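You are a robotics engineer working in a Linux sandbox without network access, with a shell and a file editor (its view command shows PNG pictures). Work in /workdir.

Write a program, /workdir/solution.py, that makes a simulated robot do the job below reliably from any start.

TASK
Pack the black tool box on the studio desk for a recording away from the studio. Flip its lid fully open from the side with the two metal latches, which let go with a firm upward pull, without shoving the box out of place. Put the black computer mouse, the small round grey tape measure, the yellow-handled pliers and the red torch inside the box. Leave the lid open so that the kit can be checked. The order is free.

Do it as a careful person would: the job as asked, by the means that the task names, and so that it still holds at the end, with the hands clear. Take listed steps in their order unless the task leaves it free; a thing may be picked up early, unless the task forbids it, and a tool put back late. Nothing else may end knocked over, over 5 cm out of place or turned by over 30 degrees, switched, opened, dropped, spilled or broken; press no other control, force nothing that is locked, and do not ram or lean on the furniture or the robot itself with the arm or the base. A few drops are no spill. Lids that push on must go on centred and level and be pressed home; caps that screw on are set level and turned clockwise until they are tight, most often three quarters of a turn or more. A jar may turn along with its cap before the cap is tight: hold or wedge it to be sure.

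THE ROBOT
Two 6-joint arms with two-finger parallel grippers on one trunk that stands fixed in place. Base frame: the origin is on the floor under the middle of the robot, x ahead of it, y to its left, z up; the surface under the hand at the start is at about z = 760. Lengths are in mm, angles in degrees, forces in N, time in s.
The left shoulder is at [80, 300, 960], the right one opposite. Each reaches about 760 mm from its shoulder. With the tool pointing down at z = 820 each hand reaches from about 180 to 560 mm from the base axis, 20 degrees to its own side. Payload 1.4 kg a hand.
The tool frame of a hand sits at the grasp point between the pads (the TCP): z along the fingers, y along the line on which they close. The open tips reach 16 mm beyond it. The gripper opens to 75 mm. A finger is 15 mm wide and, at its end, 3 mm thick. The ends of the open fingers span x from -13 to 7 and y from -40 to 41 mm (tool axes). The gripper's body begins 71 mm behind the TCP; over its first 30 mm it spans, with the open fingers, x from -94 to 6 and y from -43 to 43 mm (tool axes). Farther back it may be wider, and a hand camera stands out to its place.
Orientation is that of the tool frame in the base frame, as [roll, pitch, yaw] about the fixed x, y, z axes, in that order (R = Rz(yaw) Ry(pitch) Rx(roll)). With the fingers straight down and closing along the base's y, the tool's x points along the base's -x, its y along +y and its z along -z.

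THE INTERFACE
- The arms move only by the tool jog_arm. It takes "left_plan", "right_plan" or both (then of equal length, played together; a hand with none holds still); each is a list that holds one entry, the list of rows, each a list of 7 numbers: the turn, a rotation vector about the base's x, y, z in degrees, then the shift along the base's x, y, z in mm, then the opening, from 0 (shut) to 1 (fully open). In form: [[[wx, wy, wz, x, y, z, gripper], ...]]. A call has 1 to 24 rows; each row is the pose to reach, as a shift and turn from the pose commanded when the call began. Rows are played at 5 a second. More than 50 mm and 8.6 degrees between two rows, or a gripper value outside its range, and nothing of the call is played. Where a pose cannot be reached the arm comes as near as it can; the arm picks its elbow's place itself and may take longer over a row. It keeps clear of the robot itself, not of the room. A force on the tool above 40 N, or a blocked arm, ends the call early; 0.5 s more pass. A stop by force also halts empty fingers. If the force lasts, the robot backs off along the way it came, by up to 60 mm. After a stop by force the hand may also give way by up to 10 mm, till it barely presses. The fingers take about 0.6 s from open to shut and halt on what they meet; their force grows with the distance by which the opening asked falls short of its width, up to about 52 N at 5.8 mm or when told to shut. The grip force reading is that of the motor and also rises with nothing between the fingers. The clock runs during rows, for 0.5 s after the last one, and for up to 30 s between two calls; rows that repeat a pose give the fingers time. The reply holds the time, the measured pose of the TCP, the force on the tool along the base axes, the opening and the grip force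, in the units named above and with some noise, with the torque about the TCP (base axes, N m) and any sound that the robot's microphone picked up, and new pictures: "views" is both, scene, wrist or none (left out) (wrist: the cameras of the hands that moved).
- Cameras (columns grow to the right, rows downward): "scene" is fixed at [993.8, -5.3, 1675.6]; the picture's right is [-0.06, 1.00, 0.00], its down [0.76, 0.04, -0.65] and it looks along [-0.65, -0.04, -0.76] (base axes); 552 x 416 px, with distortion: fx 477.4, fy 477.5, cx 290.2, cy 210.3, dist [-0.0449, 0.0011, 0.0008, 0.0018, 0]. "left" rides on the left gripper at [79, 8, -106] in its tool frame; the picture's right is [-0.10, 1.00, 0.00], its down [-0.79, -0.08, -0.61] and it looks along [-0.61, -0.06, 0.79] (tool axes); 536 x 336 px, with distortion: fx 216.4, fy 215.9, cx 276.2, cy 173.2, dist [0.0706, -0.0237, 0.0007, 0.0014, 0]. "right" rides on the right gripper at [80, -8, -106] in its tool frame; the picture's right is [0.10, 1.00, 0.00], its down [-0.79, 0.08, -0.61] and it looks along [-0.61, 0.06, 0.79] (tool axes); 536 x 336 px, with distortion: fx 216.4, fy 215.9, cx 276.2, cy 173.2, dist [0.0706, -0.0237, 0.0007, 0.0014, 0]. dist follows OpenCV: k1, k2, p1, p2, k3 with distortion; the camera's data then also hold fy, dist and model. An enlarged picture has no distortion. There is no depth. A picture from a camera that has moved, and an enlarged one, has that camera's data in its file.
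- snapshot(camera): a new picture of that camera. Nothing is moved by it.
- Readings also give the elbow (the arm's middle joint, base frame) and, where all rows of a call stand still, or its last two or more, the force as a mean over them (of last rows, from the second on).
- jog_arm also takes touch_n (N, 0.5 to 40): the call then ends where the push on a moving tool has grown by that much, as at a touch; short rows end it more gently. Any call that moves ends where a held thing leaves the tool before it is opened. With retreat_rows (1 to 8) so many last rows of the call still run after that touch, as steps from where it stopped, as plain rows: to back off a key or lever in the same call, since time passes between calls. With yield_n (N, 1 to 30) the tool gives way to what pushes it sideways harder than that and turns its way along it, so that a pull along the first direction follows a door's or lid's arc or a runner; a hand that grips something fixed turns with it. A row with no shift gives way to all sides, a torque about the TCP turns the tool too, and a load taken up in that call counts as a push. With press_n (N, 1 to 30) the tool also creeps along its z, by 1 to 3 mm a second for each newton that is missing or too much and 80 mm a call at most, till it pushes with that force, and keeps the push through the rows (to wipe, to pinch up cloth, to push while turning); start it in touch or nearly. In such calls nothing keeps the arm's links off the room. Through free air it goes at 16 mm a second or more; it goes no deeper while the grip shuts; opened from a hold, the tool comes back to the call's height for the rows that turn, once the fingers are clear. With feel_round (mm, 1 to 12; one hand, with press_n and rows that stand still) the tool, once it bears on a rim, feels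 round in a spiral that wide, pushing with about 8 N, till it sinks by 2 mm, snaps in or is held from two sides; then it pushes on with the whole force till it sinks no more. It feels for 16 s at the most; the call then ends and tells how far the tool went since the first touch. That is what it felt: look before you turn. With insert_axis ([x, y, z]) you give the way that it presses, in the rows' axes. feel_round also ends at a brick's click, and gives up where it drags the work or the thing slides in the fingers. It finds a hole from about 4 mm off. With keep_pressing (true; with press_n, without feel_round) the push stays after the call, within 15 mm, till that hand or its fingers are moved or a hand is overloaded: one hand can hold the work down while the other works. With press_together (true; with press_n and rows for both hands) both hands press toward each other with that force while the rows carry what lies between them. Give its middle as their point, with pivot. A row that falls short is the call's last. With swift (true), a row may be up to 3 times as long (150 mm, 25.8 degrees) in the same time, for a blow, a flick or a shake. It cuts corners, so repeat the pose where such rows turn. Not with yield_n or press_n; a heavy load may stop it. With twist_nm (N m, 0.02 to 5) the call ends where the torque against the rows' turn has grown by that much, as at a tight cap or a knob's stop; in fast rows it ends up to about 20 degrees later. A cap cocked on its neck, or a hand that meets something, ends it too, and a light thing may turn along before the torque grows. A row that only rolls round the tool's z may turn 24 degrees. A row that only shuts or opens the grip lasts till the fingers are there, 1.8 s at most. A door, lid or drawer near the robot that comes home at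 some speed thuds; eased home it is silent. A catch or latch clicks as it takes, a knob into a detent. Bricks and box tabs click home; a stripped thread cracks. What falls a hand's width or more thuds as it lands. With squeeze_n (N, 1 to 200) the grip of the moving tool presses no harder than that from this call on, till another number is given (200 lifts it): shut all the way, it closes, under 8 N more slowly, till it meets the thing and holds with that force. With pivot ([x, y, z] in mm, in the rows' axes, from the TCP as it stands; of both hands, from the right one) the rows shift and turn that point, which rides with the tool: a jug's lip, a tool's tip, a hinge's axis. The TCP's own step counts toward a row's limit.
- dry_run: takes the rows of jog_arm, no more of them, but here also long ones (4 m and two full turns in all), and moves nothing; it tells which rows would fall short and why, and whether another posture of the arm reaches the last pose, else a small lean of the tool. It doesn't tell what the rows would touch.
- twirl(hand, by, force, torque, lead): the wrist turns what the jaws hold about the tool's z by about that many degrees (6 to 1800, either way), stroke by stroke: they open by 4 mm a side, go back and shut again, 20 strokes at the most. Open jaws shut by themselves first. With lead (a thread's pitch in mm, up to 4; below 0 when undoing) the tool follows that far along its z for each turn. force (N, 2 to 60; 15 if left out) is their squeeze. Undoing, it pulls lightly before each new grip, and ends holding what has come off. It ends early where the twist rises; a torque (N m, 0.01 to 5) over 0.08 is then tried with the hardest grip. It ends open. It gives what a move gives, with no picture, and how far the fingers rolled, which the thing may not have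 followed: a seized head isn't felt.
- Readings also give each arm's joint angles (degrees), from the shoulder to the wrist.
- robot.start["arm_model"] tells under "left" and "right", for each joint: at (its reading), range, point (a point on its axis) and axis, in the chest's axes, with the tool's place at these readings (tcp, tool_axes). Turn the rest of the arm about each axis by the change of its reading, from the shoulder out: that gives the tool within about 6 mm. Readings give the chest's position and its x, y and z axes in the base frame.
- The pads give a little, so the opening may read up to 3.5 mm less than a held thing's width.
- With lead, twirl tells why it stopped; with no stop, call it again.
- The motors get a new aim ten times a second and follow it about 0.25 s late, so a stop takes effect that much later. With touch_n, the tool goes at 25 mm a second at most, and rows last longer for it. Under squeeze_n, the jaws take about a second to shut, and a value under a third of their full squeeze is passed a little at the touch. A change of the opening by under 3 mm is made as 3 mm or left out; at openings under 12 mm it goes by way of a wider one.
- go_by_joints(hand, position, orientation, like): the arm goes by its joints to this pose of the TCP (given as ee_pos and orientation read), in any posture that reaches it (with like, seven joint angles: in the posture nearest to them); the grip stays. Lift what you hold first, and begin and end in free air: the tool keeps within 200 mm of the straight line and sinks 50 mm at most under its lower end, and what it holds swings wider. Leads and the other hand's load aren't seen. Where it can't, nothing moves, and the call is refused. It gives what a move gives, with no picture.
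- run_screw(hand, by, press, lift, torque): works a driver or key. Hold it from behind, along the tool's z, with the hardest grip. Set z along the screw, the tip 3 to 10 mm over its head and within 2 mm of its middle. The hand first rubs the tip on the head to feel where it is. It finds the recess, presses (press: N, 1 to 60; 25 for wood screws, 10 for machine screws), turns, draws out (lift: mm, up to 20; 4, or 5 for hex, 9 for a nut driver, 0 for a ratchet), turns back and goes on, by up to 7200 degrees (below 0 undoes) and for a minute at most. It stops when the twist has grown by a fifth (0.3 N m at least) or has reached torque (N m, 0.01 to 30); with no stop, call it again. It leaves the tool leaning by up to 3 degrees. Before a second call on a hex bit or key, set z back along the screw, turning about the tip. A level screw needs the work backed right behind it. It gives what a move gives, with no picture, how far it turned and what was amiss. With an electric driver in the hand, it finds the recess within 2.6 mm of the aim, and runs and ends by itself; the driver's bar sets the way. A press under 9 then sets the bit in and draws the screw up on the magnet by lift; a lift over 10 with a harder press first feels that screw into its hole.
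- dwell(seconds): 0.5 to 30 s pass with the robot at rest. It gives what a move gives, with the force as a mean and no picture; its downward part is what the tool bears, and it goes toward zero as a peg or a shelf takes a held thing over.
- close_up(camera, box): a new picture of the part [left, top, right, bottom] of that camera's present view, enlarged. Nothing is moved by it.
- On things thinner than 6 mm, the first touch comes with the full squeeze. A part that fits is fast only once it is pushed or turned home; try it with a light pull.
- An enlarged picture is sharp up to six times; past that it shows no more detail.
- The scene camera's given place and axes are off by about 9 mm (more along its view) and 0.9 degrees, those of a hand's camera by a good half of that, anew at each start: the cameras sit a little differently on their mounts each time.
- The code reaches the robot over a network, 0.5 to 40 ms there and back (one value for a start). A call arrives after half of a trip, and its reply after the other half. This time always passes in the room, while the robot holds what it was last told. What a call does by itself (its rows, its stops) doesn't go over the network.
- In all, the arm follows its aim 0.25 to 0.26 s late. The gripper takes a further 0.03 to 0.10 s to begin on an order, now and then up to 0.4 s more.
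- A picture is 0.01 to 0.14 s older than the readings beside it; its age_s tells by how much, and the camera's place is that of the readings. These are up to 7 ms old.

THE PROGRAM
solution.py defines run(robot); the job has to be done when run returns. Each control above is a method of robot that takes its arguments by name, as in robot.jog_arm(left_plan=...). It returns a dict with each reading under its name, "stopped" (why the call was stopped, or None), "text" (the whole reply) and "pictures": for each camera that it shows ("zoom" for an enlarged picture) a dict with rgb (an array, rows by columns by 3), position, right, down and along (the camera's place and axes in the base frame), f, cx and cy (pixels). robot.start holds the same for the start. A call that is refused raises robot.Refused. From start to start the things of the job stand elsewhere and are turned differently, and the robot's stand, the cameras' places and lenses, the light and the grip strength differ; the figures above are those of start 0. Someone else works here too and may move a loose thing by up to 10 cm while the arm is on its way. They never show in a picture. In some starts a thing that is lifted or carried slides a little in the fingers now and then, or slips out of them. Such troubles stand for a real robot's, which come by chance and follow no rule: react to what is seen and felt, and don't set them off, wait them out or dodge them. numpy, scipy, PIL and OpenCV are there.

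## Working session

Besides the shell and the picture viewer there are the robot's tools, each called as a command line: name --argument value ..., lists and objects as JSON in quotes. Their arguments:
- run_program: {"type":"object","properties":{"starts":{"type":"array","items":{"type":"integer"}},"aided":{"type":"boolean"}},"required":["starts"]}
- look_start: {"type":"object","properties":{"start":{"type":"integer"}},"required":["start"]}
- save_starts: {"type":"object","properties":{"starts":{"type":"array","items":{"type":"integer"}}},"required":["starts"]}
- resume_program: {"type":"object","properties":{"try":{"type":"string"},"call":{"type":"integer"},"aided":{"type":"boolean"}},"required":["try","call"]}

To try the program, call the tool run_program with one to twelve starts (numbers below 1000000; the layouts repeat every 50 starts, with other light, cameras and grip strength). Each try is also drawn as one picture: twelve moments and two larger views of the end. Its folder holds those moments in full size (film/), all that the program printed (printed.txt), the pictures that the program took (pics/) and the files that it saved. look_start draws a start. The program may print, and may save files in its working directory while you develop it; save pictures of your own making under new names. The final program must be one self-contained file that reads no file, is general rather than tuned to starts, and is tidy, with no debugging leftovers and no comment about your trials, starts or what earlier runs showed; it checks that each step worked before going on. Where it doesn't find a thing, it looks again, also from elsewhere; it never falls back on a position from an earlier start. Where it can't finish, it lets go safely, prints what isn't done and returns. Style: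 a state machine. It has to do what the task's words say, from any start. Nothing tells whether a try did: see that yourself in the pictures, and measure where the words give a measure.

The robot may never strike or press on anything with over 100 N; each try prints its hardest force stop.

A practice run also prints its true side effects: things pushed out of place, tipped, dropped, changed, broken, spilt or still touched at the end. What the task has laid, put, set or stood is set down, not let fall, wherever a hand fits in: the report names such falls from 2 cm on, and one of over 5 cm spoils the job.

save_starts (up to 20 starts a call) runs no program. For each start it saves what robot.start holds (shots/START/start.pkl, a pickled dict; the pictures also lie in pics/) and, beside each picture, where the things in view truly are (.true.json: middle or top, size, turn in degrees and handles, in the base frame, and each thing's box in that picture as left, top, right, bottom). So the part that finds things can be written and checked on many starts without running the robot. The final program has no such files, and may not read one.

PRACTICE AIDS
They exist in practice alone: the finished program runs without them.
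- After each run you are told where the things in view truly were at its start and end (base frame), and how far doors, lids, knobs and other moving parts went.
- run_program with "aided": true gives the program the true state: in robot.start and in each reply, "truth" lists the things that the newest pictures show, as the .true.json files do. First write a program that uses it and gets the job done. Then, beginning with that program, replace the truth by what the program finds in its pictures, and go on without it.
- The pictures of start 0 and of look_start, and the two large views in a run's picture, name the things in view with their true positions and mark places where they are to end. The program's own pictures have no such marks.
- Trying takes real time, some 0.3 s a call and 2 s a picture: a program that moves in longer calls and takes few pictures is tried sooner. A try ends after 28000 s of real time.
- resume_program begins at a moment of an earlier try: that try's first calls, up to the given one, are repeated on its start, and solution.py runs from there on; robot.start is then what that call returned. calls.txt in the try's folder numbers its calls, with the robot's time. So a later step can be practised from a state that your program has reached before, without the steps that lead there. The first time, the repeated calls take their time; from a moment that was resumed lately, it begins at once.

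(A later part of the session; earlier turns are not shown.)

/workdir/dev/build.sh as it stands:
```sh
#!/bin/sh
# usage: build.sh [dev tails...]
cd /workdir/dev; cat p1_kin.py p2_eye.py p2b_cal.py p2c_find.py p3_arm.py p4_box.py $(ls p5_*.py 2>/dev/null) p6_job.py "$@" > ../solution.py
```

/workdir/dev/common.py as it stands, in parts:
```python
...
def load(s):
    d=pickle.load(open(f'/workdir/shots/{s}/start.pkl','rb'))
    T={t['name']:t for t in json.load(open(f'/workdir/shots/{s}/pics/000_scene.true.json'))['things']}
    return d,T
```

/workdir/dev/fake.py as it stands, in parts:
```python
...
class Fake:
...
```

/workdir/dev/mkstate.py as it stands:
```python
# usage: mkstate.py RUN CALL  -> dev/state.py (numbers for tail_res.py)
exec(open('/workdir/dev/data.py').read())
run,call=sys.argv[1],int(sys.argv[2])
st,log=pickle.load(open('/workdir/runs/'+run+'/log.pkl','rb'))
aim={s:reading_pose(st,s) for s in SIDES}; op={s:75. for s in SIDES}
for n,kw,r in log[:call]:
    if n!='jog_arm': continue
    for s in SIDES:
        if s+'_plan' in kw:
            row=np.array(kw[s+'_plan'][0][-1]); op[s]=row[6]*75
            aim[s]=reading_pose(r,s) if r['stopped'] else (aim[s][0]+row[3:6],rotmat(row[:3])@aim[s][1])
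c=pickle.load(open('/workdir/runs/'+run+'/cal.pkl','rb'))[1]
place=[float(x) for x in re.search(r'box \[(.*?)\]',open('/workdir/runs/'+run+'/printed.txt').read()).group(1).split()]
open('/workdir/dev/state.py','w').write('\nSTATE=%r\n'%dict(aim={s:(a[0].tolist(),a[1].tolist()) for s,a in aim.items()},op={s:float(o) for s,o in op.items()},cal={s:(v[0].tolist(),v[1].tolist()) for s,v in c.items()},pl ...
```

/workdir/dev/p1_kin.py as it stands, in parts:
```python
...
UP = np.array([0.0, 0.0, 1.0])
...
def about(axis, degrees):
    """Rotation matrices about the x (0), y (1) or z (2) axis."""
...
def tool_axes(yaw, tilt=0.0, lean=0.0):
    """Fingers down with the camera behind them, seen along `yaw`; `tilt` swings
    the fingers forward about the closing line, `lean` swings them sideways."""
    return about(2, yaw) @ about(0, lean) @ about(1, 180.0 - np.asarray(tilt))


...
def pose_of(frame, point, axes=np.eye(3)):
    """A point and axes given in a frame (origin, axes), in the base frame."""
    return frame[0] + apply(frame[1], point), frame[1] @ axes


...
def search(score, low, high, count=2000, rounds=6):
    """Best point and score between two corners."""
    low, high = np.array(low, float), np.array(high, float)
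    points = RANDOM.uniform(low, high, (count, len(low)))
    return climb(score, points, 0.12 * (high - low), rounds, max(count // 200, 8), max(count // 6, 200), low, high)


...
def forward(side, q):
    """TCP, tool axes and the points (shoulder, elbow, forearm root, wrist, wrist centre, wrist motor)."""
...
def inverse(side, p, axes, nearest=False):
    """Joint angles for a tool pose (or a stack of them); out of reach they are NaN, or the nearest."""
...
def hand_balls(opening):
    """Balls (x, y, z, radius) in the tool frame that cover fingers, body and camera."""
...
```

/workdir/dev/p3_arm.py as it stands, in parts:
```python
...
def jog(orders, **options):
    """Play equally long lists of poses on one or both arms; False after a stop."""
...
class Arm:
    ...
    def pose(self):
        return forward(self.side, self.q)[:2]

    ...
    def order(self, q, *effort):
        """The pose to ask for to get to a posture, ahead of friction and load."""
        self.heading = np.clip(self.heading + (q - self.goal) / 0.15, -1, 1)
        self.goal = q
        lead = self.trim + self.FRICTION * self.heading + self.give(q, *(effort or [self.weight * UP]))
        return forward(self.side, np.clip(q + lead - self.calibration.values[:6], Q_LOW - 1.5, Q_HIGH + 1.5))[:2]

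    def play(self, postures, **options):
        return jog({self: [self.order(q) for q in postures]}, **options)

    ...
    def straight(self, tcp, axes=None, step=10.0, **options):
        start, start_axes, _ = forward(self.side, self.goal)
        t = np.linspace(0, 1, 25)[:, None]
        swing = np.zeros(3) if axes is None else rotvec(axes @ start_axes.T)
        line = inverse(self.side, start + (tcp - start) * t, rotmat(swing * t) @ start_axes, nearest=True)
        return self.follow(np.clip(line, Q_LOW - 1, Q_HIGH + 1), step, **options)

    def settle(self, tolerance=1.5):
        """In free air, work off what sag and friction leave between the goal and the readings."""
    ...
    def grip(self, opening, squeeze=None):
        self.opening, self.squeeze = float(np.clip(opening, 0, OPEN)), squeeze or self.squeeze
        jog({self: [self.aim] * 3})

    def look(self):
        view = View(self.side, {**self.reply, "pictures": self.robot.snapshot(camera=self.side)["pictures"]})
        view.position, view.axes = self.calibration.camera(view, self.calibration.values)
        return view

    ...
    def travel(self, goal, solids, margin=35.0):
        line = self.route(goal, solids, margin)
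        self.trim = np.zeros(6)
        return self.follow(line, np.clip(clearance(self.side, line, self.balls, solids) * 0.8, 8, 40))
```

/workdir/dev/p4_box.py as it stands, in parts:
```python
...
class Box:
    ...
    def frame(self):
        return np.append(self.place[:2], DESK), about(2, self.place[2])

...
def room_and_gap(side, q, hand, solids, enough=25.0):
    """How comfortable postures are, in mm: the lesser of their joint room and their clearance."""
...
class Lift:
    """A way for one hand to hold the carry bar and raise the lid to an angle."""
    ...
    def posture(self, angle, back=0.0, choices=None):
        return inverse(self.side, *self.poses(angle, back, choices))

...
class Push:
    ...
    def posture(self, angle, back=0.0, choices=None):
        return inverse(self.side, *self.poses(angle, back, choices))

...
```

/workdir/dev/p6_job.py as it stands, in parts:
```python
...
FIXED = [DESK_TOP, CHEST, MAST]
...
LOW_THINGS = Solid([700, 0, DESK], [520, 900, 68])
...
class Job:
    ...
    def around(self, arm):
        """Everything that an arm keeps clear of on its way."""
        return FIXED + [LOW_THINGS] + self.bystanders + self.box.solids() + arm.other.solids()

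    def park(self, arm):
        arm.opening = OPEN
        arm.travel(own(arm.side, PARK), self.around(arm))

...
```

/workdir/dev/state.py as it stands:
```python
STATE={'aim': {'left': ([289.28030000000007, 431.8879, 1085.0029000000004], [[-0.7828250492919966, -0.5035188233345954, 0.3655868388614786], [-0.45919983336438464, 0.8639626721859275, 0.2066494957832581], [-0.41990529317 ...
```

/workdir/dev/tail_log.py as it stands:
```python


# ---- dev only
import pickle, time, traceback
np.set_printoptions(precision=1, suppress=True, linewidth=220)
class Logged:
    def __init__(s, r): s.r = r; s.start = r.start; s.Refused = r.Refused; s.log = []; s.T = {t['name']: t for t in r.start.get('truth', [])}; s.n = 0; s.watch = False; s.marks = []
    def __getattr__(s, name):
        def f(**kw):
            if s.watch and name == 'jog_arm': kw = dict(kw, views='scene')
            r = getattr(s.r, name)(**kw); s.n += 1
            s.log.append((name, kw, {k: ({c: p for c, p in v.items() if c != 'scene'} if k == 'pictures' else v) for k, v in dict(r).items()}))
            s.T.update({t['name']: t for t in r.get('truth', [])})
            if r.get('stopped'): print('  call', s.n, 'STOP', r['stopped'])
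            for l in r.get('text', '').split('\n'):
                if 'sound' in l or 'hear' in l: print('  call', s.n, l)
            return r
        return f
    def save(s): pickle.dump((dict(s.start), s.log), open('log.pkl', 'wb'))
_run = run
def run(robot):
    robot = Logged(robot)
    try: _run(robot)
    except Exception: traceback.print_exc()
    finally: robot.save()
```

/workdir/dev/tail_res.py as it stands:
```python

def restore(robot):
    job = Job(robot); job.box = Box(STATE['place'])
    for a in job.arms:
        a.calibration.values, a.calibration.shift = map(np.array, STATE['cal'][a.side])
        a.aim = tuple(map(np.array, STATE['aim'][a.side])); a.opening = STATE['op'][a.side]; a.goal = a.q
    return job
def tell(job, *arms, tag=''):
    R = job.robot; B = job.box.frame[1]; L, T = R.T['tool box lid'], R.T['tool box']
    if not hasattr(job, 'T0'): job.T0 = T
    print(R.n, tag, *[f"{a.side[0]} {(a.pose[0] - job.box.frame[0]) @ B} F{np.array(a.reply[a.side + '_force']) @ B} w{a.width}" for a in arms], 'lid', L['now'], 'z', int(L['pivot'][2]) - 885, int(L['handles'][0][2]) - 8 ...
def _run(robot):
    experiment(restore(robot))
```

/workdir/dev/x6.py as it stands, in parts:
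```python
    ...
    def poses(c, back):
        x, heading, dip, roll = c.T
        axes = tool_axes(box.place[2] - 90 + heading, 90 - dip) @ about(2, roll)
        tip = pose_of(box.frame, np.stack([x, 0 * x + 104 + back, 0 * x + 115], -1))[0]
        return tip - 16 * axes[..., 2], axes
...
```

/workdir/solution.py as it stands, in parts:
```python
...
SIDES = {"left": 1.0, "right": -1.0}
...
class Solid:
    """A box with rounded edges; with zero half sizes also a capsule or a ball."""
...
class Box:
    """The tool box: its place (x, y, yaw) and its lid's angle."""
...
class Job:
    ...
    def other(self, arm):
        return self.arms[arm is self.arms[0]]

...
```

```bash
cd /workdir; cat > dev/x7lib.py <<'E'

def true_box(job):
    T = job.robot.T['tool box']
    if not hasattr(job, 'T0'): job.T0 = T
    if not hasattr(job, 'P0'): job.P0 = job.box.place.copy()
    job.box.place = job.P0 + [*(np.array(T['centre']) - job.T0['centre'])[:2], T['yaw'] - job.T0['yaw']]
def lidstate(job):
    R = job.robot; L = R.T['tool box lid']; T = R.T['tool box']
    return L['now'], int(L['pivot'][2]) - 885, int(L['handles'][0][2]) - 891, ((np.array(T['centre']) - job.T0['centre']) @ job.box.frame[1])[:2], T['yaw'] - job.T0['yaw']
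def see(job, a):
    job.robot.watch = True; jog({a: [a.aim]}); job.robot.watch = False
def hang(job, a, tcp, axes, top=26, torque=0.2, start=(8, 14, 17)):
    B = job.box.frame[1]; z0 = a.pose[0][2]
    for f in (*start, *range(18, top)):
        rise = a.pose[0][2] - z0
        if rise > 9: break
        held = inverse(a.side, tcp + rise * UP, axes, nearest=True)
        a.trim += 0.6 * (held - a.q)
        jog({a: [a.order(held, f * UP, -torque * B[:, 0])] * 2})
    return f
def relatch(job, a, tcp, axes):
    """lower, put the box back, press the lid home"""
    R = job.robot; a.trim[:] = 0
    q = inverse(a.side, tcp + 5 * UP, axes, nearest=True)
    jog({a: [a.order(q, 2 * UP)] * 3})
    for f in (-12, -22, -30):
        a.trim += 0.6 * (q - a.q)
        R.watch = True; jog({a: [a.order(q, f * UP)] * 3}); R.watch = False
        if R.T['tool box lid']['now'] < 0.5: break
    a.trim[:] = 0
    jog({a: [a.order(q, 8 * UP)] * 3})
    for _ in range(3):
        a.trim += 0.7 * (q - a.q); jog({a: [a.order(q, 9 * UP)] * 2})
    a.trim[:] = 0; jog({a: [a.order(a.q)] * 2}); see(job, a)
def rear_poses(box, c, back, z, dip):
    x, heading, tilt, roll = c.T
    axes = tool_axes(box.place[2] - 90 + heading, 90 - tilt) @ about(2, roll)
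    tip = pose_of(box.frame, np.stack([x, 0 * x + 104 + back, 0 * x + z + back * np.tan(np.radians(dip))], -1))[0]
    return tip - 16 * axes[..., 2], axes
E
cat > dev/x7.py <<'E'

def experiment(job):
    R = job.robot; box = job.box; true_box(job)
    a, h = job.arms
    solids = FIXED + [LOW_THINGS]
    for lean, variants in ((0, ((108, 0, 10), (108, 30, 30), (90, 0, 10))), (-30, ((108, 0, 10), (108, 30, 30)))):
        true_box(job)
        Lift.LOW, Lift.HIGH = (-1, -45, lean - 5, lean - 5, -1), (1, 50, lean + 5, lean + 5, 1)
        lift = Lift(box, a.side, 10, solids); print('lift', lift.choice, lift.value, lift.poses(0)[1][:, 2] @ box.frame[1])
        a.opening = 45.; a.travel(lift.posture(0, 30), job.around(a)); a.settle()
        a.straight(*lift.poses(0), step=6); a.grip(0, 200)
        tcp, axes = a.pose
        for z, dip, tilt in variants:
            true_box(job); other = solids + a.solids()
            def score(c):
                v = [room_and_gap(h.side, inverse(h.side, *rear_poses(box, c, b, z, dip)), hand_balls(0)[12:], other + box.solids()) for b in (0, 60)]
                return np.min(v, 0) - (c[:, 0] / 20) ** 2 - (c[:, 1] / 20) ** 2 - ((c[:, 2] - tilt) / 10) ** 2
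            c, v = search(score, (-120, -60, -10, -180), (120, 60, 60, 180))
            Q = lambda b: inverse(h.side, *rear_poses(box, c, b * np.cos(np.radians(dip)), z + 5, dip), nearest=True)
            h.opening = 0.; h.travel(Q(70), job.around(h), 15); h.settle()
            f = hang(job, a, tcp, axes); see(job, a); print('variant', lean, z, dip, c, round(v), 'pull', f, lidstate(job))
            for depth in (25, 35, 45, 55, 65, 78):
                R.watch = True; ok = jog({h: [h.order(Q(b)) for b in (-depth, 70, 70)]}, swift=True); R.watch = False
                s = lidstate(job)
                if not ok or s[0] > 1: break
            print('  depth', depth, s)
            if not ok: h.straight(*forward(h.side, Q(70))[:2])
            relatch(job, a, tcp, axes); print('  back', lidstate(job))
        a.grip(45); a.straight(*lift.poses(0, 30)); job.park(h)
E
python3 dev/mkstate.py 018_start15 48; dev/build.sh tail_log.py state.py tail_res.py x7lib.py x7.py
```

```text
(no output)
```

resume_program --try "018_start15" --call 48 --aided true

```text
start 15: the program ran to its end; ended at 84 s after 0 calls; force stops 0; side effects: none; picture: runs/025_start15/film.png
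truly, at the start (base frame, mm): tool box lid middle [551.0, 112.0, 927.0], turned to -0.0 degrees (shut 0.0, open 105.0); computer mouse middle [526.0, -243.0, 779.0], turned 44.0 degrees; tool box middle [550.0, 112.0, 821.0], turned 82.0 degrees; tape measure middle [339.0, 140.0, 793.0], turned -33.0 degrees; pliers middle [336.0, -309.0, 768.0], turned 32.0 degrees; torch middle [276.0, -26.0, 782.0], turned 100.0 degrees; tumbler middle [540.0, -410.0, 806.0], turned -90.0 degrees; mug middle [570.0, -530.0, 807.0], turned -30.0 degrees; notepad middle [430.0, 530.0, 764.0], turned -90.0 degrees; controller undo key middle [720.0, -286.0, 794.0], slid to -0.0 (shut 0.0, open 3.0); controller bounce key middle [720.0, -320.0, 794.0], slid to -0.0 (shut 0.0, open 3.0); controller stop key middle [720.0, -252.0, 794.0], slid to -0.0 (shut 0.0, open 3.0); controller play key middle [720.0, -218.0, 794.0], slid to -0.0 (shut 0.0, open 3.0); controller record key middle [720.0, -184.0, 794.0], slid to -0.0 (shut 0.0, open 3.0); controller arm key middle [720.0, -150.0, 794.0], slid to -0.0 (shut 0.0, open 3.0); transport controller middle [760.0, -270.0, 775.0], turned -90.0 degrees
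truly, at the end (base frame, mm): tool box lid middle [551.0, 112.0, 927.0], turned to -0.0 degrees (shut 0.0, open 105.0); computer mouse middle [526.0, -243.0, 779.0], turned 44.0 degrees; tool box middle [550.0, 112.0, 821.0], turned 82.0 degrees; tape measure middle [339.0, 140.0, 793.0], turned -33.0 degrees; pliers middle [336.0, -309.0, 768.0], turned 32.0 degrees; torch middle [276.0, -26.0, 782.0], turned 100.0 degrees; notepad middle [430.0, 530.0, 764.0], turned -90.0 degrees; lid middle [640.0, 490.0, 970.0], turned -90.0 degrees; tumbler middle [540.0, -410.0, 806.0], turned -90.0 degrees; mug middle [570.0, -530.0, 807.0], turned -30.0 degrees; water bottle middle [640.0, 490.0, 866.0], turned -90.0 degrees
truly, parts that move: tool box lid turns from 0 (shut) to 105 (open) degrees: -0 at the start, -0 to -0 on the way, -0 at the end; controller undo key slides from 0 (shut) to 3 (open) mm: -0 at the start, -0 to -0 on the way, -0 at the end; controller bounce key slides from 0 (shut) to 3 (open) mm: -0 at the start, -0 to -0 on the way, -0 at the end; controller stop key slides from 0 (shut) to 3 (open) mm: -0 at the start, -0 to -0 on the way, -0 at the end; controller play key slides from 0 (shut) to 3 (open) mm: -0 at the start, -0 to -0 on the way, -0 at the end; controller record key slides from 0 (shut) to 3 (open) mm: -0 at the start, -0 to -0 on the way, -0 at the end; controller arm key slides from 0 (shut) to 3 (open) mm: -0 at the start, -0 to -0 on the way, -0 at the end
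lift [ -0.3 -20.5  -5.   -2.5  -1. ] -351.7756012144448 [-0.4 -0.1 -0.9]
Traceback (most recent call last):
  File "solution.py", line 1078, in run
    try: _run(robot)
         ~~~~^^^^^^^
  File "solution.py", line 1095, in _run
    experiment(restore(robot))
    ~~~~~~~~~~^^^^^^^^^^^^^^^^
  File "solution.py", line 1144, in experiment
    a.opening = 45.; a.travel(lift.posture(0, 30), job.around(a)); a.settle()
                     ~~~~~~~~^^^^^^^^^^^^^^^^^^^^^^^^^^^^^^^^^^^^
  File "solution.py", line 767, in travel
    line = self.route(goal, solids, margin)
  File "solution.py", line 761, in route
    path = find_path(start, goal, is_free)
  File "solution.py", line 230, in find_path
    if passable(start, goal):
       ~~~~~~~~^^^^^^^^^^^^^
  File "solution.py", line 228, in passable
    return is_free(joint_line(a, b)).all()
                   ~~~~~~~~~~^^^^^^
  File "solution.py", line 221, in joint_line
    count = int(np.linalg.norm((b - a) * Q_WEIGHT) / step) + 1
            ~~~^^^^^^^^^^^^^^^^^^^^^^^^^^^^^^^^^^^^^^^^^^^
ValueError: cannot convert float NaN to integer
```

```bash
cd /workdir; cat dev/fake.py dev/data.py; sed -i 's/for lean, variants in ((0, /for lean, variants in ((-14, /; s/(-30, ((108/(-35, ((108/' dev/x7.py; dev/build.sh tail_log.py state.py tail_res.py x7lib.py x7.py; export OMP_NUM_THREADS=1; python3 - <<'E'
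exec(open('/workdir/solution.py').read())
box=Box(STATE['place'])
for lean in (-10,-14,-35):
    Lift.LOW, Lift.HIGH = (-1, -45, lean - 5, lean - 5, -1), (1, 50, lean + 5, lean + 5, 1)
    l=Lift(box,'left',10,FIXED); print(l.choice,l.value,l.posture(0))
E
```

```text
import sys,runpy,pickle,json,numpy as np,os,io,contextlib
from scipy.spatial.transform import Rotation as Rot
class Fake:
    class Refused(Exception): pass
    def __init__(s,n):
        s.start=pickle.load(open(f'/workdir/shots/{n}/start.pkl','rb'))
        s.start['truth']=json.load(open(f'/workdir/shots/{n}/pics/000_scene.true.json'))['things']; s.s=dict(s.start)
    def __getattr__(s,name):
        def f(**kw):
            s.s=dict(s.s)
            for side in('left','right'):
                if side+'_plan' in kw:
                    w=np.array(kw[side+'_plan'][0][-1])
                    s.s[side+'_ee_pos']=list(np.array(s.s[side+'_ee_pos'])+w[3:6])
                    s.s[side+'_orientation']=list((Rot.from_rotvec(w[:3],degrees=True)*Rot.from_euler('xyz',s.s[side+'_orientation'],degrees=True)).as_euler('xyz',degrees=True))
                    s.s[side+'_gripper_width']=75*w[6]
            return s.s
        return f
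if __name__=='__main__':
    g=runpy.run_path('/workdir/solution.py'); os.chdir('/tmp')
    with contextlib.redirect_stdout(io.StringIO()): g['run'](Fake(int(sys.argv[1])))
    print('fake ok')
import pickle,sys,time,os,glob,re
for f in ('p1_kin.py','p2_eye.py','p2b_cal.py','p2c_find.py','p3_arm.py','p4_box.py'): exec(open('/workdir/dev/'+f).read())
from mont import mont
import json
np.set_printoptions(precision=1,suppress=True,linewidth=200)
def allT(s):
    A={}
    for c in ['left','right','scene']:
        for t in json.load(open(f'/workdir/shots/{s%50}/pics/000_{c}.true.json'))['things']: A[t['name']]=t
    return A
def getviews(run):
    st,log=pickle.load(open(run+'/log.pkl','rb')); V=[]; last=st; T={}
    for i,r in enumerate([st]+[l[2] for l in log]):
        if 'left_ee_pos' in r: last=r
        T.update({t['name']:t for t in r.get('truth',[])})
        for S in SIDES:
            if S in r.get('pictures',{}): v=View(S,{**last,'pictures':r['pictures']}); v.call=i; v.truth=dict(T); V.append(v)
    return V
def dataset(run,force=False):
    run=run if '/' in run else '/workdir/runs/'+run; V=getviews(run); n=len(V) if '015_' in run else 22; f=run+'/cal.pkl'
    if force or not os.path.exists(f):
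        cal={s:Calibration() for s in SIDES}; m=calibrate(V[:n],cal)
        for v in V[n:]: v.position,v.axes=cal[v.side].camera(v,cal[v.side].values)
        pickle.dump(([(v.position,v.axes) for v in V],{s:(c.values,c.shift) for s,c in cal.items()},m),open(f,'wb'))
    P,c,m=pickle.load(open(f,'rb'))
    for v,(p,a) in zip(V,P): v.position,v.axes=p,a
    return V[:n],V[n:],allT(int(re.search(r'start(\d+)',run).group(1))),c
def pix(v,X):
    l=(X-v.position)@v.axes; return (l[...,:2]/np.maximum(l[...,2:],1)*v.focal+v.middle).astype(np.float32)
def gam(rgb): return (255*(rgb[...,::-1]/255)**.5).astype(np.uint8)
[ -0.6  -4.6 -11.9  -5.   -0. ] 17.42809120381211 [-15.6  48.6  42.9  76.2  -3.1 -96.9]
[ -0.7  -4.3 -11.9  -9.    0.3] 17.355290873995983 [-15.7  48.6  42.9  76.2  -2.8 -96.9]
[ -0.2   0.  -30.  -30.    0. ] 13.36271746921728 [-18.3  27.5  82.2  40.6   4.8 -98.4]
```

```bash
cd /workdir; cat > dev/dry.py <<'E'
# usage: dry.py RUN CALL : play solution.py against a kinematic stand-in from that moment
import sys,runpy,pickle,os
sys.path.insert(0,'/workdir/dev')
from fake import Fake
run,call=sys.argv[1],int(sys.argv[2])
st,log=pickle.load(open('/workdir/runs/'+run+'/log.pkl','rb'))
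f=Fake(int(run.split('start')[1])%50); T=f.start['truth']
f.start=dict([r for n,k,r in log[:call] if 'left_ee_pos' in r][-1],truth=T,stopped=None); f.s=dict(f.start)
g=runpy.run_path('/workdir/solution.py'); os.chdir('/tmp'); g['run'](f)
E
export OMP_NUM_THREADS=1; python3 dev/dry.py 018_start15 48 | tail -20
```

```text
lift [ -0.9  -3.9 -12.   -9.    0.2] 17.353895255893015 [-0.1 -0.2 -1. ]
variant -14 108 0 [ -0.1  -0.3  14.5 -76. ] 25 pull 14 (-0.0, -1, -1, array([0., 0.]), 0.0)
  depth 78 (-0.0, -1, -1, array([0., 0.]), 0.0)
  back (-0.0, -1, -1, array([0., 0.]), 0.0)
variant -14 108 30 [  -6.7   25.9   25.8 -105. ] 23 pull 14 (-0.0, -1, -1, array([0., 0.]), 0.0)
  depth 78 (-0.0, -1, -1, array([0., 0.]), 0.0)
  back (-0.0, -1, -1, array([0., 0.]), 0.0)
variant -14 90 0 [  0.6   2.9  23.5 -70. ] 23 pull 14 (-0.0, -1, -1, array([0., 0.]), 0.0)
  depth 78 (-0.0, -1, -1, array([0., 0.]), 0.0)
  back (-0.0, -1, -1, array([0., 0.]), 0.0)
lift [  0.4  -0.  -30.  -30.    0. ] 13.36271695780582 [ 0.  -0.5 -0.9]
variant -35 108 0 [  0.3   0.3  14.1 -73.5] 25 pull 14 (-0.0, -1, -1, array([0., 0.]), 0.0)
  depth 78 (-0.0, -1, -1, array([0., 0.]), 0.0)
  back (-0.0, -1, -1, array([0., 0.]), 0.0)
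variant -35 108 30 [ -0.6   1.   30.  -97.4] 25 pull 14 (-0.0, -1, -1, array([0., 0.]), 0.0)
  depth 78 (-0.0, -1, -1, array([0., 0.]), 0.0)
  back (-0.0, -1, -1, array([0., 0.]), 0.0)
```

```bash
cd /workdir; sed -i 's/if rise > 9: break/if rise > 10 and f > 17: break/' dev/x7lib.py; dev/build.sh tail_log.py state.py tail_res.py x7lib.py x7.py
```

```text
(no output)
```

resume_program --try "018_start15" --call 48 --aided true

```text
start 15: the program ran to its end; ended at 280 s after 138 calls; force stops 2, the hardest at 40 N; side effects: none; picture: runs/026_start15/film.png
truly, at the start (base frame, mm): tool box lid middle [551.0, 112.0, 927.0], turned to -0.0 degrees (shut 0.0, open 105.0); computer mouse middle [526.0, -243.0, 779.0], turned 44.0 degrees; tool box middle [550.0, 112.0, 821.0], turned 82.0 degrees; tape measure middle [339.0, 140.0, 793.0], turned -33.0 degrees; pliers middle [336.0, -309.0, 768.0], turned 32.0 degrees; torch middle [276.0, -26.0, 782.0], turned 100.0 degrees; tumbler middle [540.0, -410.0, 806.0], turned -90.0 degrees; mug middle [570.0, -530.0, 807.0], turned -30.0 degrees; notepad middle [430.0, 530.0, 764.0], turned -90.0 degrees; controller undo key middle [720.0, -286.0, 794.0], slid to -0.0 (shut 0.0, open 3.0); controller bounce key middle [720.0, -320.0, 794.0], slid to -0.0 (shut 0.0, open 3.0); controller stop key middle [720.0, -252.0, 794.0], slid to -0.0 (shut 0.0, open 3.0); controller play key middle [720.0, -218.0, 794.0], slid to -0.0 (shut 0.0, open 3.0); controller record key middle [720.0, -184.0, 794.0], slid to -0.0 (shut 0.0, open 3.0); controller arm key middle [720.0, -150.0, 794.0], slid to -0.0 (shut 0.0, open 3.0); transport controller middle [760.0, -270.0, 775.0], turned -90.0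 degrees
truly, at the end (base frame, mm): tool box lid middle [565.0, 115.0, 927.0], turned to -0.0 degrees (shut 0.0, open 105.0); computer mouse middle [526.0, -243.0, 779.0], turned 44.0 degrees; tool box middle [564.0, 115.0, 822.0], turned 83.0 degrees; tape measure middle [339.0, 140.0, 793.0], turned -33.0 degrees; pliers middle [336.0, -309.0, 768.0], turned 32.0 degrees; torch middle [276.0, -26.0, 782.0], turned 100.0 degrees; interface speaker pair key middle [802.0, 137.0, 814.0], slid to -0.0 (shut 0.0, open 3.0); interface mute key middle [799.0, 172.0, 814.0], slid to -0.0 (shut 0.0, open 3.0); interface monitor knob middle [844.0, 55.0, 821.0], turned to 67.5 degrees (shut 0.0, open 270.0); audio interface middle [840.0, 100.0, 785.0], turned -85.0 degrees; controller arm key middle [720.0, -150.0, 794.0], slid to -0.0 (shut 0.0, open 3.0); tumbler middle [540.0, -410.0, 806.0], turned -90.0 degrees; lid middle [640.0, 490.0, 970.0], turned -90.0 degrees; controller record key middle [720.0, -184.0, 794.0], slid to -0.0 (shut 0.0, open 3.0); mug middle [570.0, -530.0, 807.0], turned -30.0 degrees; water bottle middle [640.0, 490.0, 866.0], turned -90.0 degrees
truly, parts that move: tool box lid turns from 0 (shut) to 105 (open) degrees: -0 at the start, -0 to 20.6 on the way, -0 at the end; controller undo key slides from 0 (shut) to 3 (open) mm: -0 at the start, -0 to -0 on the way, -0 at the end; controller bounce key slides from 0 (shut) to 3 (open) mm: -0 at the start, -0 to -0 on the way, -0 at the end; controller stop key slides from 0 (shut) to 3 (open) mm: -0 at the start, -0 to -0 on the way, -0 at the end; controller play key slides from 0 (shut) to 3 (open) mm: -0 at the start, -0 to -0 on the way, -0 at the end; controller record key slides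 from 0 (shut) to 3 (open) mm: -0 at the start, -0 to -0 on the way, -0 at the end; controller arm key slides from 0 (shut) to 3 (open) mm: -0 at the start, -0 to -0 on the way, -0 at the end; interface speaker pair key slides from 0 (shut) to 3 (open) mm: -0 at the start, -0 to -0 on the way, -0 at the end
lift [ -0.9  -3.9 -12.   -9.    0.2] 17.353895255893015 [-0.1 -0.2 -1. ]
variant -14 108 0 [ -0.9  -0.9  14.5 -74.2] 25 pull 24 (0.1, 9, 10, array([ 1.1, -0.8]), 0.0)
  depth 55 (20.6, 8, 74, array([ -0.1, -39.5]), 1.0)
  call 26 STOP stopped in row 3 (left hand): the arm was blocked; the commanded pose is now the measured one
  back (7.9, 0, 29, array([ -0.3, -18.2]), 1.0)
variant -14 108 30 [ 2.3 -0.9 26.  51.7] 25 pull 25 (6.1, 0, 22, array([ -0.6, -18.2]), 1.0)
  depth 25 (6.0, 0, 22, array([ -0.3, -20.2]), 1.0)
  back (9.2, 0, 33, array([ -0.6, -18.2]), 1.0)
variant -14 90 0 [ -4.1   1.   23.5 -70.5] 23 pull 25 (2.3, 0, 8, array([ -0.5, -19.2]), 1.0)
  depth 25 (2.2, 0, 8, array([ -0.5, -19.2]), 1.0)
  back (7.0, 0, 25, array([ -0.5, -19.2]), 1.0)
lift [ -0.1  -0.1 -30.  -30.   -0.3] 13.362381517264566 [-0.  -0.5 -0.9]
variant -35 108 0 [  1.1  -1.5  14.3 -73.8] 25 pull 18 (19.0, 35, 66, array([ -1.3, -35.5]), 2.0)
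  depth 25 (19.5, 35, 68, array([ -2.2, -36.6]), 1.0)
  call 111 STOP stopped in row 4 (left hand): the arm was blocked; the commanded pose is now the measured one
  call 112 STOP stopped in row 7 (left hand): the force on the tool passed its limit at 40 N (the readings are from after the stop); the commanded pose is now the measured one
  call 112 heard: click
  back (-0.0, 0, 0, array([  4.5, -18.6]), -1.0)
variant -35 108 30 [  -0.1    2.    29.9 -108.8] 25 pull 18 (0.1, 10, -1, array([ 4.5, -8.4]), 0.0)
  call 126 STOP stopped in row 3 (right hand): the force on the tool passed its limit at 40 N (the readings are from after the stop); the commanded pose is now the measured one
  depth 25 (-0.0, 0, 0, array([  6.4, -14.1]), 1.0)
  back (-0.0, 0, 0, array([  5.3, -13.3]), 1.0)
```

```bash
cd /workdir
python3 - <<'E'
import pickle,numpy as np
st,log=pickle.load(open('/workdir/runs/026_start15/log.pkl','rb'))
for i,(n,kw,r) in enumerate(log):
    if i+1 in list(range(6,31))+list(range(108,127)):
        T={t['name']:t for t in r.get('truth',[])}; L=T.get('tool box lid')
        print(i+1,[k[0] for k in kw if 'plan' in k],r['left_ee_pos'],r['left_force'],r['left_gripper_width'],L and (L['now'],L['pivot'][2]),(r['stopped'] or '')[:60])
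E
```

```text
6 ['r'] [549.9, 112.7, 960.5] [4.2, 0.3, 4.0] 22.2 (-0.0, 885.0) 
7 ['r'] [549.9, 112.7, 960.6] [4.2, 0.3, 3.3] 22.2 (-0.0, 885.0) 
8 ['r'] [549.9, 112.7, 960.5] [3.0, 0.2, 2.9] 22.2 (-0.0, 885.0) 
9 ['r'] [549.9, 112.7, 960.5] [2.8, 0.4, 2.4] 22.2 (-0.0, 885.0) 
10 ['l'] [550.2, 111.8, 962.4] [4.8, 0.3, -4.6] 22.2 (-0.0, 885.0) 
11 ['l'] [550.6, 111.8, 963.9] [2.5, -0.7, -11.1] 22.2 (0.0, 885.0) 
12 ['l'] [550.3, 112.4, 965.6] [-17.5, 5.7, -21.9] 22.2 (0.1, 887.0) 
13 ['l'] [551.9, 111.6, 965.8] [-1.6, 1.1, -15.6] 22.2 (0.1, 886.0) 
14 ['l'] [552.0, 112.1, 967.2] [5.6, -1.1, -12.9] 22.2 (0.1, 887.0) 
15 ['l'] [551.9, 113.0, 966.7] [-7.7, 1.4, -19.7] 22.2 (0.1, 887.0) 
16 ['l'] [551.5, 111.3, 967.2] [-0.3, 1.0, -18.8] 22.2 (0.1, 887.0) 
17 ['l'] [551.1, 111.7, 968.4] [-6.0, 2.4, -20.2] 22.2 (0.1, 887.0) 
18 ['l'] [550.0, 112.1, 975.7] [1.8, -0.1, -17.1] 22.2 (0.1, 894.0) 
19 ['l'] [550.0, 112.0, 975.8] [2.3, 0.5, -17.4] 22.2 (0.1, 894.0) 
20 ['r'] [550.1, 113.3, 976.5] [9.7, -3.2, -15.2] 22.2 (0.1, 894.0) 
21 ['r'] [550.3, 112.0, 977.2] [3.1, -1.2, -16.2] 22.2 (0.1, 894.0) 
22 ['r'] [549.9, 112.5, 977.9] [14.2, -3.3, -12.7] 22.1 (0.1, 892.0) 
23 ['r'] [563.6, 108.3, 1005.5] [12.7, -3.5, -5.9] 21.7 (20.6, 893.0) 
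24 ['l'] [561.1, 110.6, 988.7] [6.9, -0.6, 5.2] 21.8 (15.9, 885.0) 
25 ['l'] [570.5, 110.2, 961.6] [-0.3, 0.8, 7.4] 22.2 (2.2, 885.0) 
26 ['l'] [576.8, 108.0, 965.6] [0.3, -0.4, -0.3] 22.2 (2.4, 885.0) stopped in row 3 (left hand): the arm was blocked; the comma
27 ['l'] [571.9, 110.7, 957.2] [7.4, -3.0, 17.0] 22.2 (1.9, 885.0) 
28 ['l'] [568.1, 108.7, 972.9] [-1.7, 1.0, -9.0] 22.2 (5.0, 885.0) 
29 ['l'] [565.8, 109.1, 974.2] [11.3, -2.9, -5.1] 22.2 (5.3, 885.0) 
30 ['l'] [556.9, 110.4, 977.1] [2.3, -0.7, -5.8] 22.1 (7.2, 885.0) 
108 ['r'] [583.7, 101.9, 1018.3] [4.3, 0.1, -11.6] 21.4 (19.5, 920.0) 
109 ['l'] [573.5, 108.4, 971.4] [-4.3, 2.3, -7.2] 21.3 (3.9, 885.0) 
110 ['l'] [571.2, 108.1, 964.7] [1.8, -0.8, 3.1] 21.0 (2.3, 885.0) 
111 ['l'] [578.7, 106.6, 967.9] [0.8, -0.8, -0.9] 21.0 (2.5, 885.0) stopped in row 4 (left hand): the arm was blocked; the comma
112 ['l'] [576.2, 107.5, 962.8] [4.2, -1.3, 2.6] 20.8 (-0.0, 885.0) stopped in row 7 (left hand): the force on the tool passed i
113 ['l'] [575.0, 109.3, 966.1] [3.6, -0.7, -11.3] 20.9 (-0.0, 885.0) 
114 ['l'] [570.9, 109.5, 966.5] [3.5, -1.0, -12.9] 21.0 (-0.0, 885.0) 
115 ['l'] [566.5, 110.8, 967.3] [12.7, -3.8, -9.0] 21.1 (0.0, 885.0) 
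116 ['l'] [564.9, 111.7, 967.3] [12.2, -3.5, -10.7] 21.1 (0.0, 885.0) 
117 ['l'] [565.0, 113.5, 963.3] [-1.2, 0.3, -1.1] 21.1 (-0.0, 885.0) 
118 ['l'] [565.0, 113.5, 963.3] [-0.6, 0.3, -0.9] 21.1 (-0.0, 885.0) 
119 ['r'] [565.0, 113.6, 963.3] [-1.6, 0.6, 0.0] 21.1 (-0.0, 885.0) 
120 ['r'] [565.0, 113.5, 963.3] [-1.7, 0.8, 0.7] 21.1 (-0.0, 885.0) 
121 ['r'] [565.0, 113.6, 963.3] [-0.5, -0.7, 1.2] 21.1 (-0.0, 885.0) 
122 ['l'] [565.2, 112.2, 965.9] [2.9, -1.1, -6.1] 21.0 (-0.0, 885.0) 
123 ['l'] [564.1, 110.7, 969.0] [-2.5, 1.1, -15.8] 21.1 (0.0, 886.0) 
124 ['l'] [562.4, 109.9, 974.0] [-3.5, 1.0, -17.9] 20.8 (0.1, 895.0) 
125 ['l'] [562.4, 109.9, 974.0] [-2.6, 1.8, -18.0] 20.8 (0.1, 895.0) 
126 ['r'] [561.1, 112.6, 964.0] [-3.5, 0.8, -3.1] 21.2 (-0.0, 885.0) stopped in row 3 (right hand): the force on the tool passed 
```

```bash
cd /workdir; cat >> dev/x7lib.py <<'E'
TIP = np.array([(x, s * y, z) for z, xs, y in ((16, (-8, 6), 3), (-14, (-26, 8), 9)) for x in xs for s in (-1, 1)], float)
TIP = (TIP[:4, None] + (TIP[4:] - TIP[:4])[:, None] * np.linspace(0, 1, 31)[:, None]).reshape(-1, 3)
TIP = np.vstack([TIP] + [TIP[31 * i] + (TIP[31 * j] - TIP[31 * i]) * np.linspace(0, 1, 16)[:, None] for i, j in ((0, 1), (2, 3), (0, 2), (1, 3))])
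def lip_geometry(c):
    along, heading, tilt, roll = c.T
    axes = tool_axes(90 + heading, 90 - tilt) @ about(2, roll)
    pts = TIP @ np.swapaxes(axes, -1, -2)
    d = pts[..., 1].max(-1, keepdims=True) - pts[..., 1]
    h = lambda k: (pts[..., 2] - 8 * np.maximum(d - k, 0)).max(-1)
    return axes, np.stack([np.take_along_axis(pts[..., 0], d.argmin(-1)[..., None], -1)[..., 0], pts[..., 1].max(-1), h(4.5)], -1), (h(5.5) - h(2.5)) / 3
def lip_poses(box, c, s, slant=0.25, run=55):
    axes, off, slope = lip_geometry(c)
    p = np.stack([c[..., 0], 0 * c[..., 0] - 104 + 3 + slant * (s + 20), 0 * c[..., 0] + 125 + s], -1) - off
    return pose_of(box.frame, p, axes)
def plan_lip(box, side, solids, run=50):
    def score(c):
        v = [room_and_gap(side, inverse(side, *lip_poses(box, c, s)), hand_balls(0)[18:], solids + box.solids(), 15) for s in (-run, 0)]
        return np.min(v, 0) - (c[:, 0] / 8) ** 2 - 0.5 * np.degrees(np.arctan(lip_geometry(c)[2]))
    return search(score, (-20, -70, -15, -180), (20, 70, 45, 180), 4000, 7)
E
cat > /tmp/t.py <<'E'
exec(open('/workdir/solution.py').read())
import json
for s in [0,1,2,4,6,8,9,11,12,14,16,17,18,25,26,27,29,31,35,36,40,43,45,47,22,30,44]:
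    T={}
    for c in ['left','right','scene']:
        for t in json.load(open(f'/workdir/shots/{s}/pics/000_{c}.true.json'))['things']: T[t['name']]=t
    box=Box([*T['tool box']['centre'][:2],T['tool box']['yaw']])
    sol=FIXED+[Solid(T[n]['centre'],np.array(T[n]['size'])/2,about(2,T[n]['yaw'])) for n in ('computer mouse','tape measure','pliers','torch','tumbler','mug') if n in T]
    out=[]
    for side in SIDES:
        c,v=plan_lip(box,side,sol); sl=np.degrees(np.arctan(lip_geometry(c)[2]))
        out.append(f'{side[0]} {c.round()} slope {sl:.0f} room {v+.5*sl+(c[0]/8)**2:.0f}')
    print(s,box.place,*out)
E
dev/build.sh tail_log.py state.py tail_res.py x7lib.py; export OMP_NUM_THREADS=1; time python3 /tmp/t.py
```

```text
0 [535.  66. -74.] l [-2.  4.  3. 91.] slope 14 room 15 r [-2. 14. 15. 97.] slope 21 room 15
1 [560.  10. -90.] l [  0. -13.  14.  83.] slope 21 room 15 r [  1. -11.   2. -94.] slope 10 room 15
2 [507. 162. -91.] l [ -4.  15.  22. -81.] slope 28 room 15 r [  3.  15.  20. -80.] slope 27 room 15
4 [446.  45. -93.] l [ -0. -21.  29.  74.] slope 37 room 15 r [  0.  20.  29. -76.] slope 36 room 14
6 [485. 133. -91.] l [-2.  0. 27. 90.] slope 32 room 15 r [  3.  18.  25. -77.] slope 34 room 15
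8 [526.  21. -92.] l [ -0.  14.  15. -78.] slope 24 room 15 r [  5. -10.  12. -94.] slope 20 room 15
9 [571. 130. -85.] l [ 2. 20.  3. 95.] slope 12 room 15 r [-1. 12.  7. 95.] slope 14 room 15
11 [ 450.   67. -101.] l [ -0. -20.  28.  75.] slope 36 room 15 r [ -0.  21.  28. -74.] slope 37 room 15
12 [521.  64. -78.] l [  0.  12.   5. 105.] slope 17 room 15 r [ 0.  7. 19. 93.] slope 26 room 15
14 [582.  35. -92.] l [ -1.  13.   6. 104.] slope 16 room 15 r [ -2.   5.   5. 105.] slope 17 room 15
16 [522.  53. -93.] l [-2. 29.  6. 99.] slope 19 room 15 r [-10. -21.  10. -99.] slope 20 room 15
17 [596. 125. -85.] l [ -1.  11.  10. -84.] slope 16 room 15 r [  1.   6.   6. -88.] slope 14 room 15
18 [511.  96. -81.] l [  1. -14.  19.  81.] slope 26 room 15 r [  1.  19.  19. -80.] slope 26 room 15
25 [519.  65. -95.] l [ 0. 15. 17. 98.] slope 24 room 15 r [   0.  -12.    6. -100.] slope 15 room 15
26 [488. 196. -81.] l [ 2. 25.  7. 98.] slope 17 room 15 r [  0.  39.  18. -69.] slope 32 room 15
27 [ 553.  143. -103.] l [-1.  7. 20. 93.] slope 26 room 15 r [  7.  37.  11. -80.] slope 26 room 15
29 [564.  72. -92.] l [ 2. 12.  9. 95.] slope 16 room 15 r [ -1. -11.   1. -95.] slope 10 room 15
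31 [537. 126. -90.] l [  2.  14.  18. -81.] slope 23 room 15 r [  0.  17.  15. -81.] slope 23 room 15
35 [630.  76. -87.] l [  1.  32.   3. -83.] slope 13 room 15 r [-3. 11.  2. 93.] slope 10 room 15
36 [575.  55. -90.] l [ 2. 13. 10. 96.] slope 17 room 15 r [-2. 12.  7. 95.] slope 14 room 15
40 [510.  60. -90.] l [-0.  4. 20. 92.] slope 27 room 15 r [  1. -18.   7. -96.] slope 17 room 15
43 [460. 110. -90.] l [-5. -6. 30. 85.] slope 36 room 15 r [  1.  19.  28. -77.] slope 36 room 15
45 [510.  60. -90.] l [-2.  6. 19. 93.] slope 26 room 15 r [ -2. -20.   7. -97.] slope 15 room 15
47 [510.  60. -90.] l [-0.  6. 19. 93.] slope 26 room 15 r [ -0.  19.  19. -79.] slope 25 room 15
22 [ 560.  -16. -179.] l [ -1.   9.  -2. -88.] slope 7 room 15 r [ 3. 67. 22.  2.] slope 0 room -12
30 [532.  49.   3.] l [ -4. -70.  37. 154.] slope 0 room -7 r [ 0. -6.  2. 88.] slope 10 room 15
44 [480.  91.  -3.] l [  2. -68.  45. 152.] slope 0 room -4 r [ 2. -6.  4. 88.] slope 11 room 15
real	0m23.664s
user	0m22.728s
sys	0m0.722s
```

```bash
cd /workdir; cat > dev/x8.py <<'E'

def experiment(job):
    R = job.robot; box = job.box; true_box(job)
    solids = FIXED + [Solid(R.T[n]['centre'], np.array(R.T[n]['size']) / 2, about(2, R.T[n]['yaw']), 8) for n in ('computer mouse', 'tape measure', 'pliers', 'torch')]
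    plans = []
    for a in job.arms:
        lift = Lift(box, a.side, 15, solids)
        c, v = plan_lip(box, a.other.side, solids + a.solids(lift.posture(0)))
        plans.append((min(lift.value, v + 10), a, lift, c))
    v, a, lift, c = max(plans, key=lambda p: p[0]); h = a.other
    print(a.side, lift.choice, lift.value, c, v)
    Q = lambda s, out=0: inverse(h.side, *(lambda p, ax: (p - out * box.frame[1][:, 1], ax))(*lip_poses(box, c, s)), nearest=True)
    h.opening = 0.; h.travel(Q(-30, 30), solids + box.solids() + a.solids(), 20); h.settle()
    h.play([Q(-40, 15), Q(-50, 5)]); h.settle(); h.play([Q(-50)]); h.settle()
    a.opening = 45.; a.travel(lift.posture(0, 30), job.around(a)); a.settle()
    a.straight(*lift.poses(0), step=6); a.grip(0, 200)
    tcp, axes = a.pose; a.trim[:] = 0
    for f in (8, 13, 16):
        jog({a: [a.order(inverse(a.side, tcp + f / 4 * UP, axes, nearest=True), f * UP)] * 2})
    see(job, a); tell(job, a, h); h.look()
    for depth in (15, 30, 45, 60, 75, 90):
        R.watch = True; ok = jog({h: [h.order(Q(s)) for s in (depth, -50, -50)]}, swift=True); R.watch = False
        tell(job, a, h, tag=depth)
        if not ok or lidstate(job)[0] > 1: break
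    h.look()
E
python3 dev/mkstate.py 018_start16 48; dev/build.sh tail_log.py state.py tail_res.py x7lib.py x8.py; export OMP_NUM_THREADS=1; sed -i 's/            return s.s$/            s.s["pictures"]=s.pics; return s.s/; s/s.s=dict(s.start)$/s.s=dict(s.start); s.pics=s.start["pictures"]/' dev/fake.py; python3 dev/dry.py 018_start16 48 | tail -5
```

```text
28 30 l [ 17.5  11.3 269. ] F[0.6 1.1 1.6] w0.0 r [ -13.6 -125.8   73.9] F[2.2 2.1 4.2] w0.0 lid -0.0 z -1 -1 box [0. 0.] 0.0
29 45 l [ 17.5  11.3 269. ] F[0.6 1.1 1.6] w0.0 r [ -12.8 -126.1   71.9] F[2.2 2.1 4.2] w0.0 lid -0.0 z -1 -1 box [0. 0.] 0.0
30 60 l [ 17.5  11.3 269. ] F[0.6 1.1 1.6] w0.0 r [ -12.8 -126.1   71.9] F[2.2 2.1 4.2] w0.0 lid -0.0 z -1 -1 box [0. 0.] 0.0
31 75 l [ 17.5  11.3 269. ] F[0.6 1.1 1.6] w0.0 r [ -12.8 -126.1   71.9] F[2.2 2.1 4.2] w0.0 lid -0.0 z -1 -1 box [0. 0.] 0.0
32 90 l [ 17.5  11.3 269. ] F[0.6 1.1 1.6] w0.0 r [ -12.8 -126.1   71.9] F[2.2 2.1 4.2] w0.0 lid -0.0 z -1 -1 box [0. 0.] 0.0
```

resume_program --try "018_start16" --call 48 --aided true

```text
start 16: the program ran to its end; ended at 123 s after 29 calls; force stops 0; side effects: tool box lid is still touched; picture: runs/027_start16/film.png
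truly, at the start (base frame, mm): tool box lid middle [521.0, 53.0, 927.0], turned to -0.0 degrees (shut 0.0, open 105.0); computer mouse middle [575.0, -288.0, 779.0], turned -112.0 degrees; tool box middle [522.0, 53.0, 821.0], turned -93.0 degrees; tape measure middle [283.0, 50.0, 793.0], turned 47.0 degrees; pliers middle [321.0, -333.0, 768.0], turned 122.0 degrees; torch middle [298.0, -154.0, 782.0], turned -164.0 degrees; tumbler middle [540.0, -460.0, 806.0], turned -90.0 degrees; notepad middle [430.0, 480.0, 764.0], turned -90.0 degrees; mug middle [570.0, -580.0, 807.0], turned -30.0 degrees; controller stop key middle [720.0, -302.0, 794.0], slid to -0.0 (shut 0.0, open 3.0); controller undo key middle [720.0, -336.0, 794.0], slid to -0.0 (shut 0.0, open 3.0); controller play key middle [720.0, -268.0, 794.0], slid to -0.0 (shut 0.0, open 3.0); controller bounce key middle [720.0, -370.0, 794.0], slid to -0.0 (shut 0.0, open 3.0); controller record key middle [720.0, -234.0, 794.0], slid to -0.0 (shut 0.0, open 3.0); controller arm key middle [720.0, -200.0, 794.0], slid to -0.0 (shut 0.0, open 3.0); water bottle middle [640.0, 440.0, 866.0], turned -90.0 degrees
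truly, at the end (base frame, mm): tool box lid middle [531.0, 58.0, 930.0], turned to 0.1 degrees (shut 0.0, open 105.0); computer mouse middle [575.0, -288.0, 779.0], turned -112.0 degrees; tool box middle [532.0, 59.0, 824.0], turned -91.0 degrees; tape measure middle [283.0, 50.0, 793.0], turned 47.0 degrees; pliers middle [321.0, -333.0, 768.0], turned 122.0 degrees; torch middle [298.0, -154.0, 782.0], turned -164.0 degrees; interface monitor knob middle [844.0, 5.0, 821.0], turned to 67.5 degrees (shut 0.0, open 270.0); audio interface middle [840.0, 50.0, 785.0], turned -85.0 degrees; controller arm key middle [720.0, -200.0, 794.0], slid to -0.0 (shut 0.0, open 3.0); controller record key middle [720.0, -234.0, 794.0], slid to -0.0 (shut 0.0, open 3.0); water bottle middle [640.0, 440.0, 866.0], turned -90.0 degrees; notepad middle [430.0, 480.0, 764.0], turned -90.0 degrees; controller play key middle [720.0, -268.0, 794.0], slid to -0.0 (shut 0.0, open 3.0); controller stop key middle [720.0, -302.0, 794.0], slid to -0.0 (shut 0.0, open 3.0)
truly, parts that move: tool box lid turns from 0 (shut) to 105 (open) degrees: -0 at the start, -0 to 0.1 on the way, 0.1 at the end; controller stop key slides from 0 (shut) to 3 (open) mm: -0 at the start, -0 to -0 on the way, -0 at the end; controller undo key slides from 0 (shut) to 3 (open) mm: -0 at the start, -0 to -0 on the way, -0 at the end; controller play key slides from 0 (shut) to 3 (open) mm: -0 at the start, -0 to -0 on the way, -0 at the end; controller bounce key slides from 0 (shut) to 3 (open) mm: -0 at the start, -0 to -0 on the way, -0 at the end; controller record key slides from 0 (shut) to 3 (open) mm: -0 at the start, -0 to -0 on the way, -0 at the end; controller arm key slides from 0 (shut) to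 3 (open) mm: -0 at the start, -0 to -0 on the way, -0 at the end; controller level fader slides from 0 (shut) to 70 (open) mm: 35 at the start, 35 to 35 on the way, 35 at the end
left [  0.6 -18.1   6.   25.4  -1.6] 15.609938441229998 [-15.1 -19.1  12.5 -98.3] 9.911113514688394
21  l [ -5.4  -3.  201.5] F[ -2.6  -8.5 -16.7] w22.0 r [ -11.8 -126.5   77.9] F[2.3 0.7 0.7] w0.0 lid 0.1 z 0 0 box [0. 0.] 0.0
23 15 l [ -6.   -2.7 201.5] F[ -1.3  -7.  -17.5] w22.0 r [ -12.6 -126.8   82.7] F[4.8 0.5 2. ] w0.0 lid 0.1 z 0 0 box [-1. -0.] 0.0
24 30 l [ -6.6  -2.3 201.7] F[ -2.1  -6.9 -17.2] w22.0 r [ -14.2 -128.8   81.9] F[7.3 0.2 1.8] w0.0 lid 0.1 z 0 0 box [-2.   0.9] 1.0
25 45 l [ -7.7  -1.5 201.7] F[ -2.8  -6.7 -18.1] w22.0 r [ -12.4 -125.    82.8] F[-5.8  0.9  0.1] w0.0 lid 0.1 z 0 0 box [-3.1  1.9] 1.0
26 60 l [ -9.2  -0.5 202.7] F[ -1.3  -4.4 -14.9] w22.0 r [  -9.9 -127.6   75.5] F[-0.   1.4 -0.3] w0.0 lid 0.1 z 0 1 box [-5.1  2.9] 1.0
27 75 l [-10.4   3.8 204.4] F[ -2.1  -2.9 -15.1] w22.0 r [ -12.9 -127.6   75.7] F[0.6 0.8 0.1] w0.0 lid 0.1 z 2 3 box [-8.2  6.8] 1.0
28 90 l [ -9.3   5.7 205.7] F[ -0.5   6.4 -10.2] w22.0 r [ -13.4 -128.6   77.7] F[ 1.1  0.2 -0.1] w0.0 lid 0.1 z 2 3 box [-6.3  9.8] 2.0
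```

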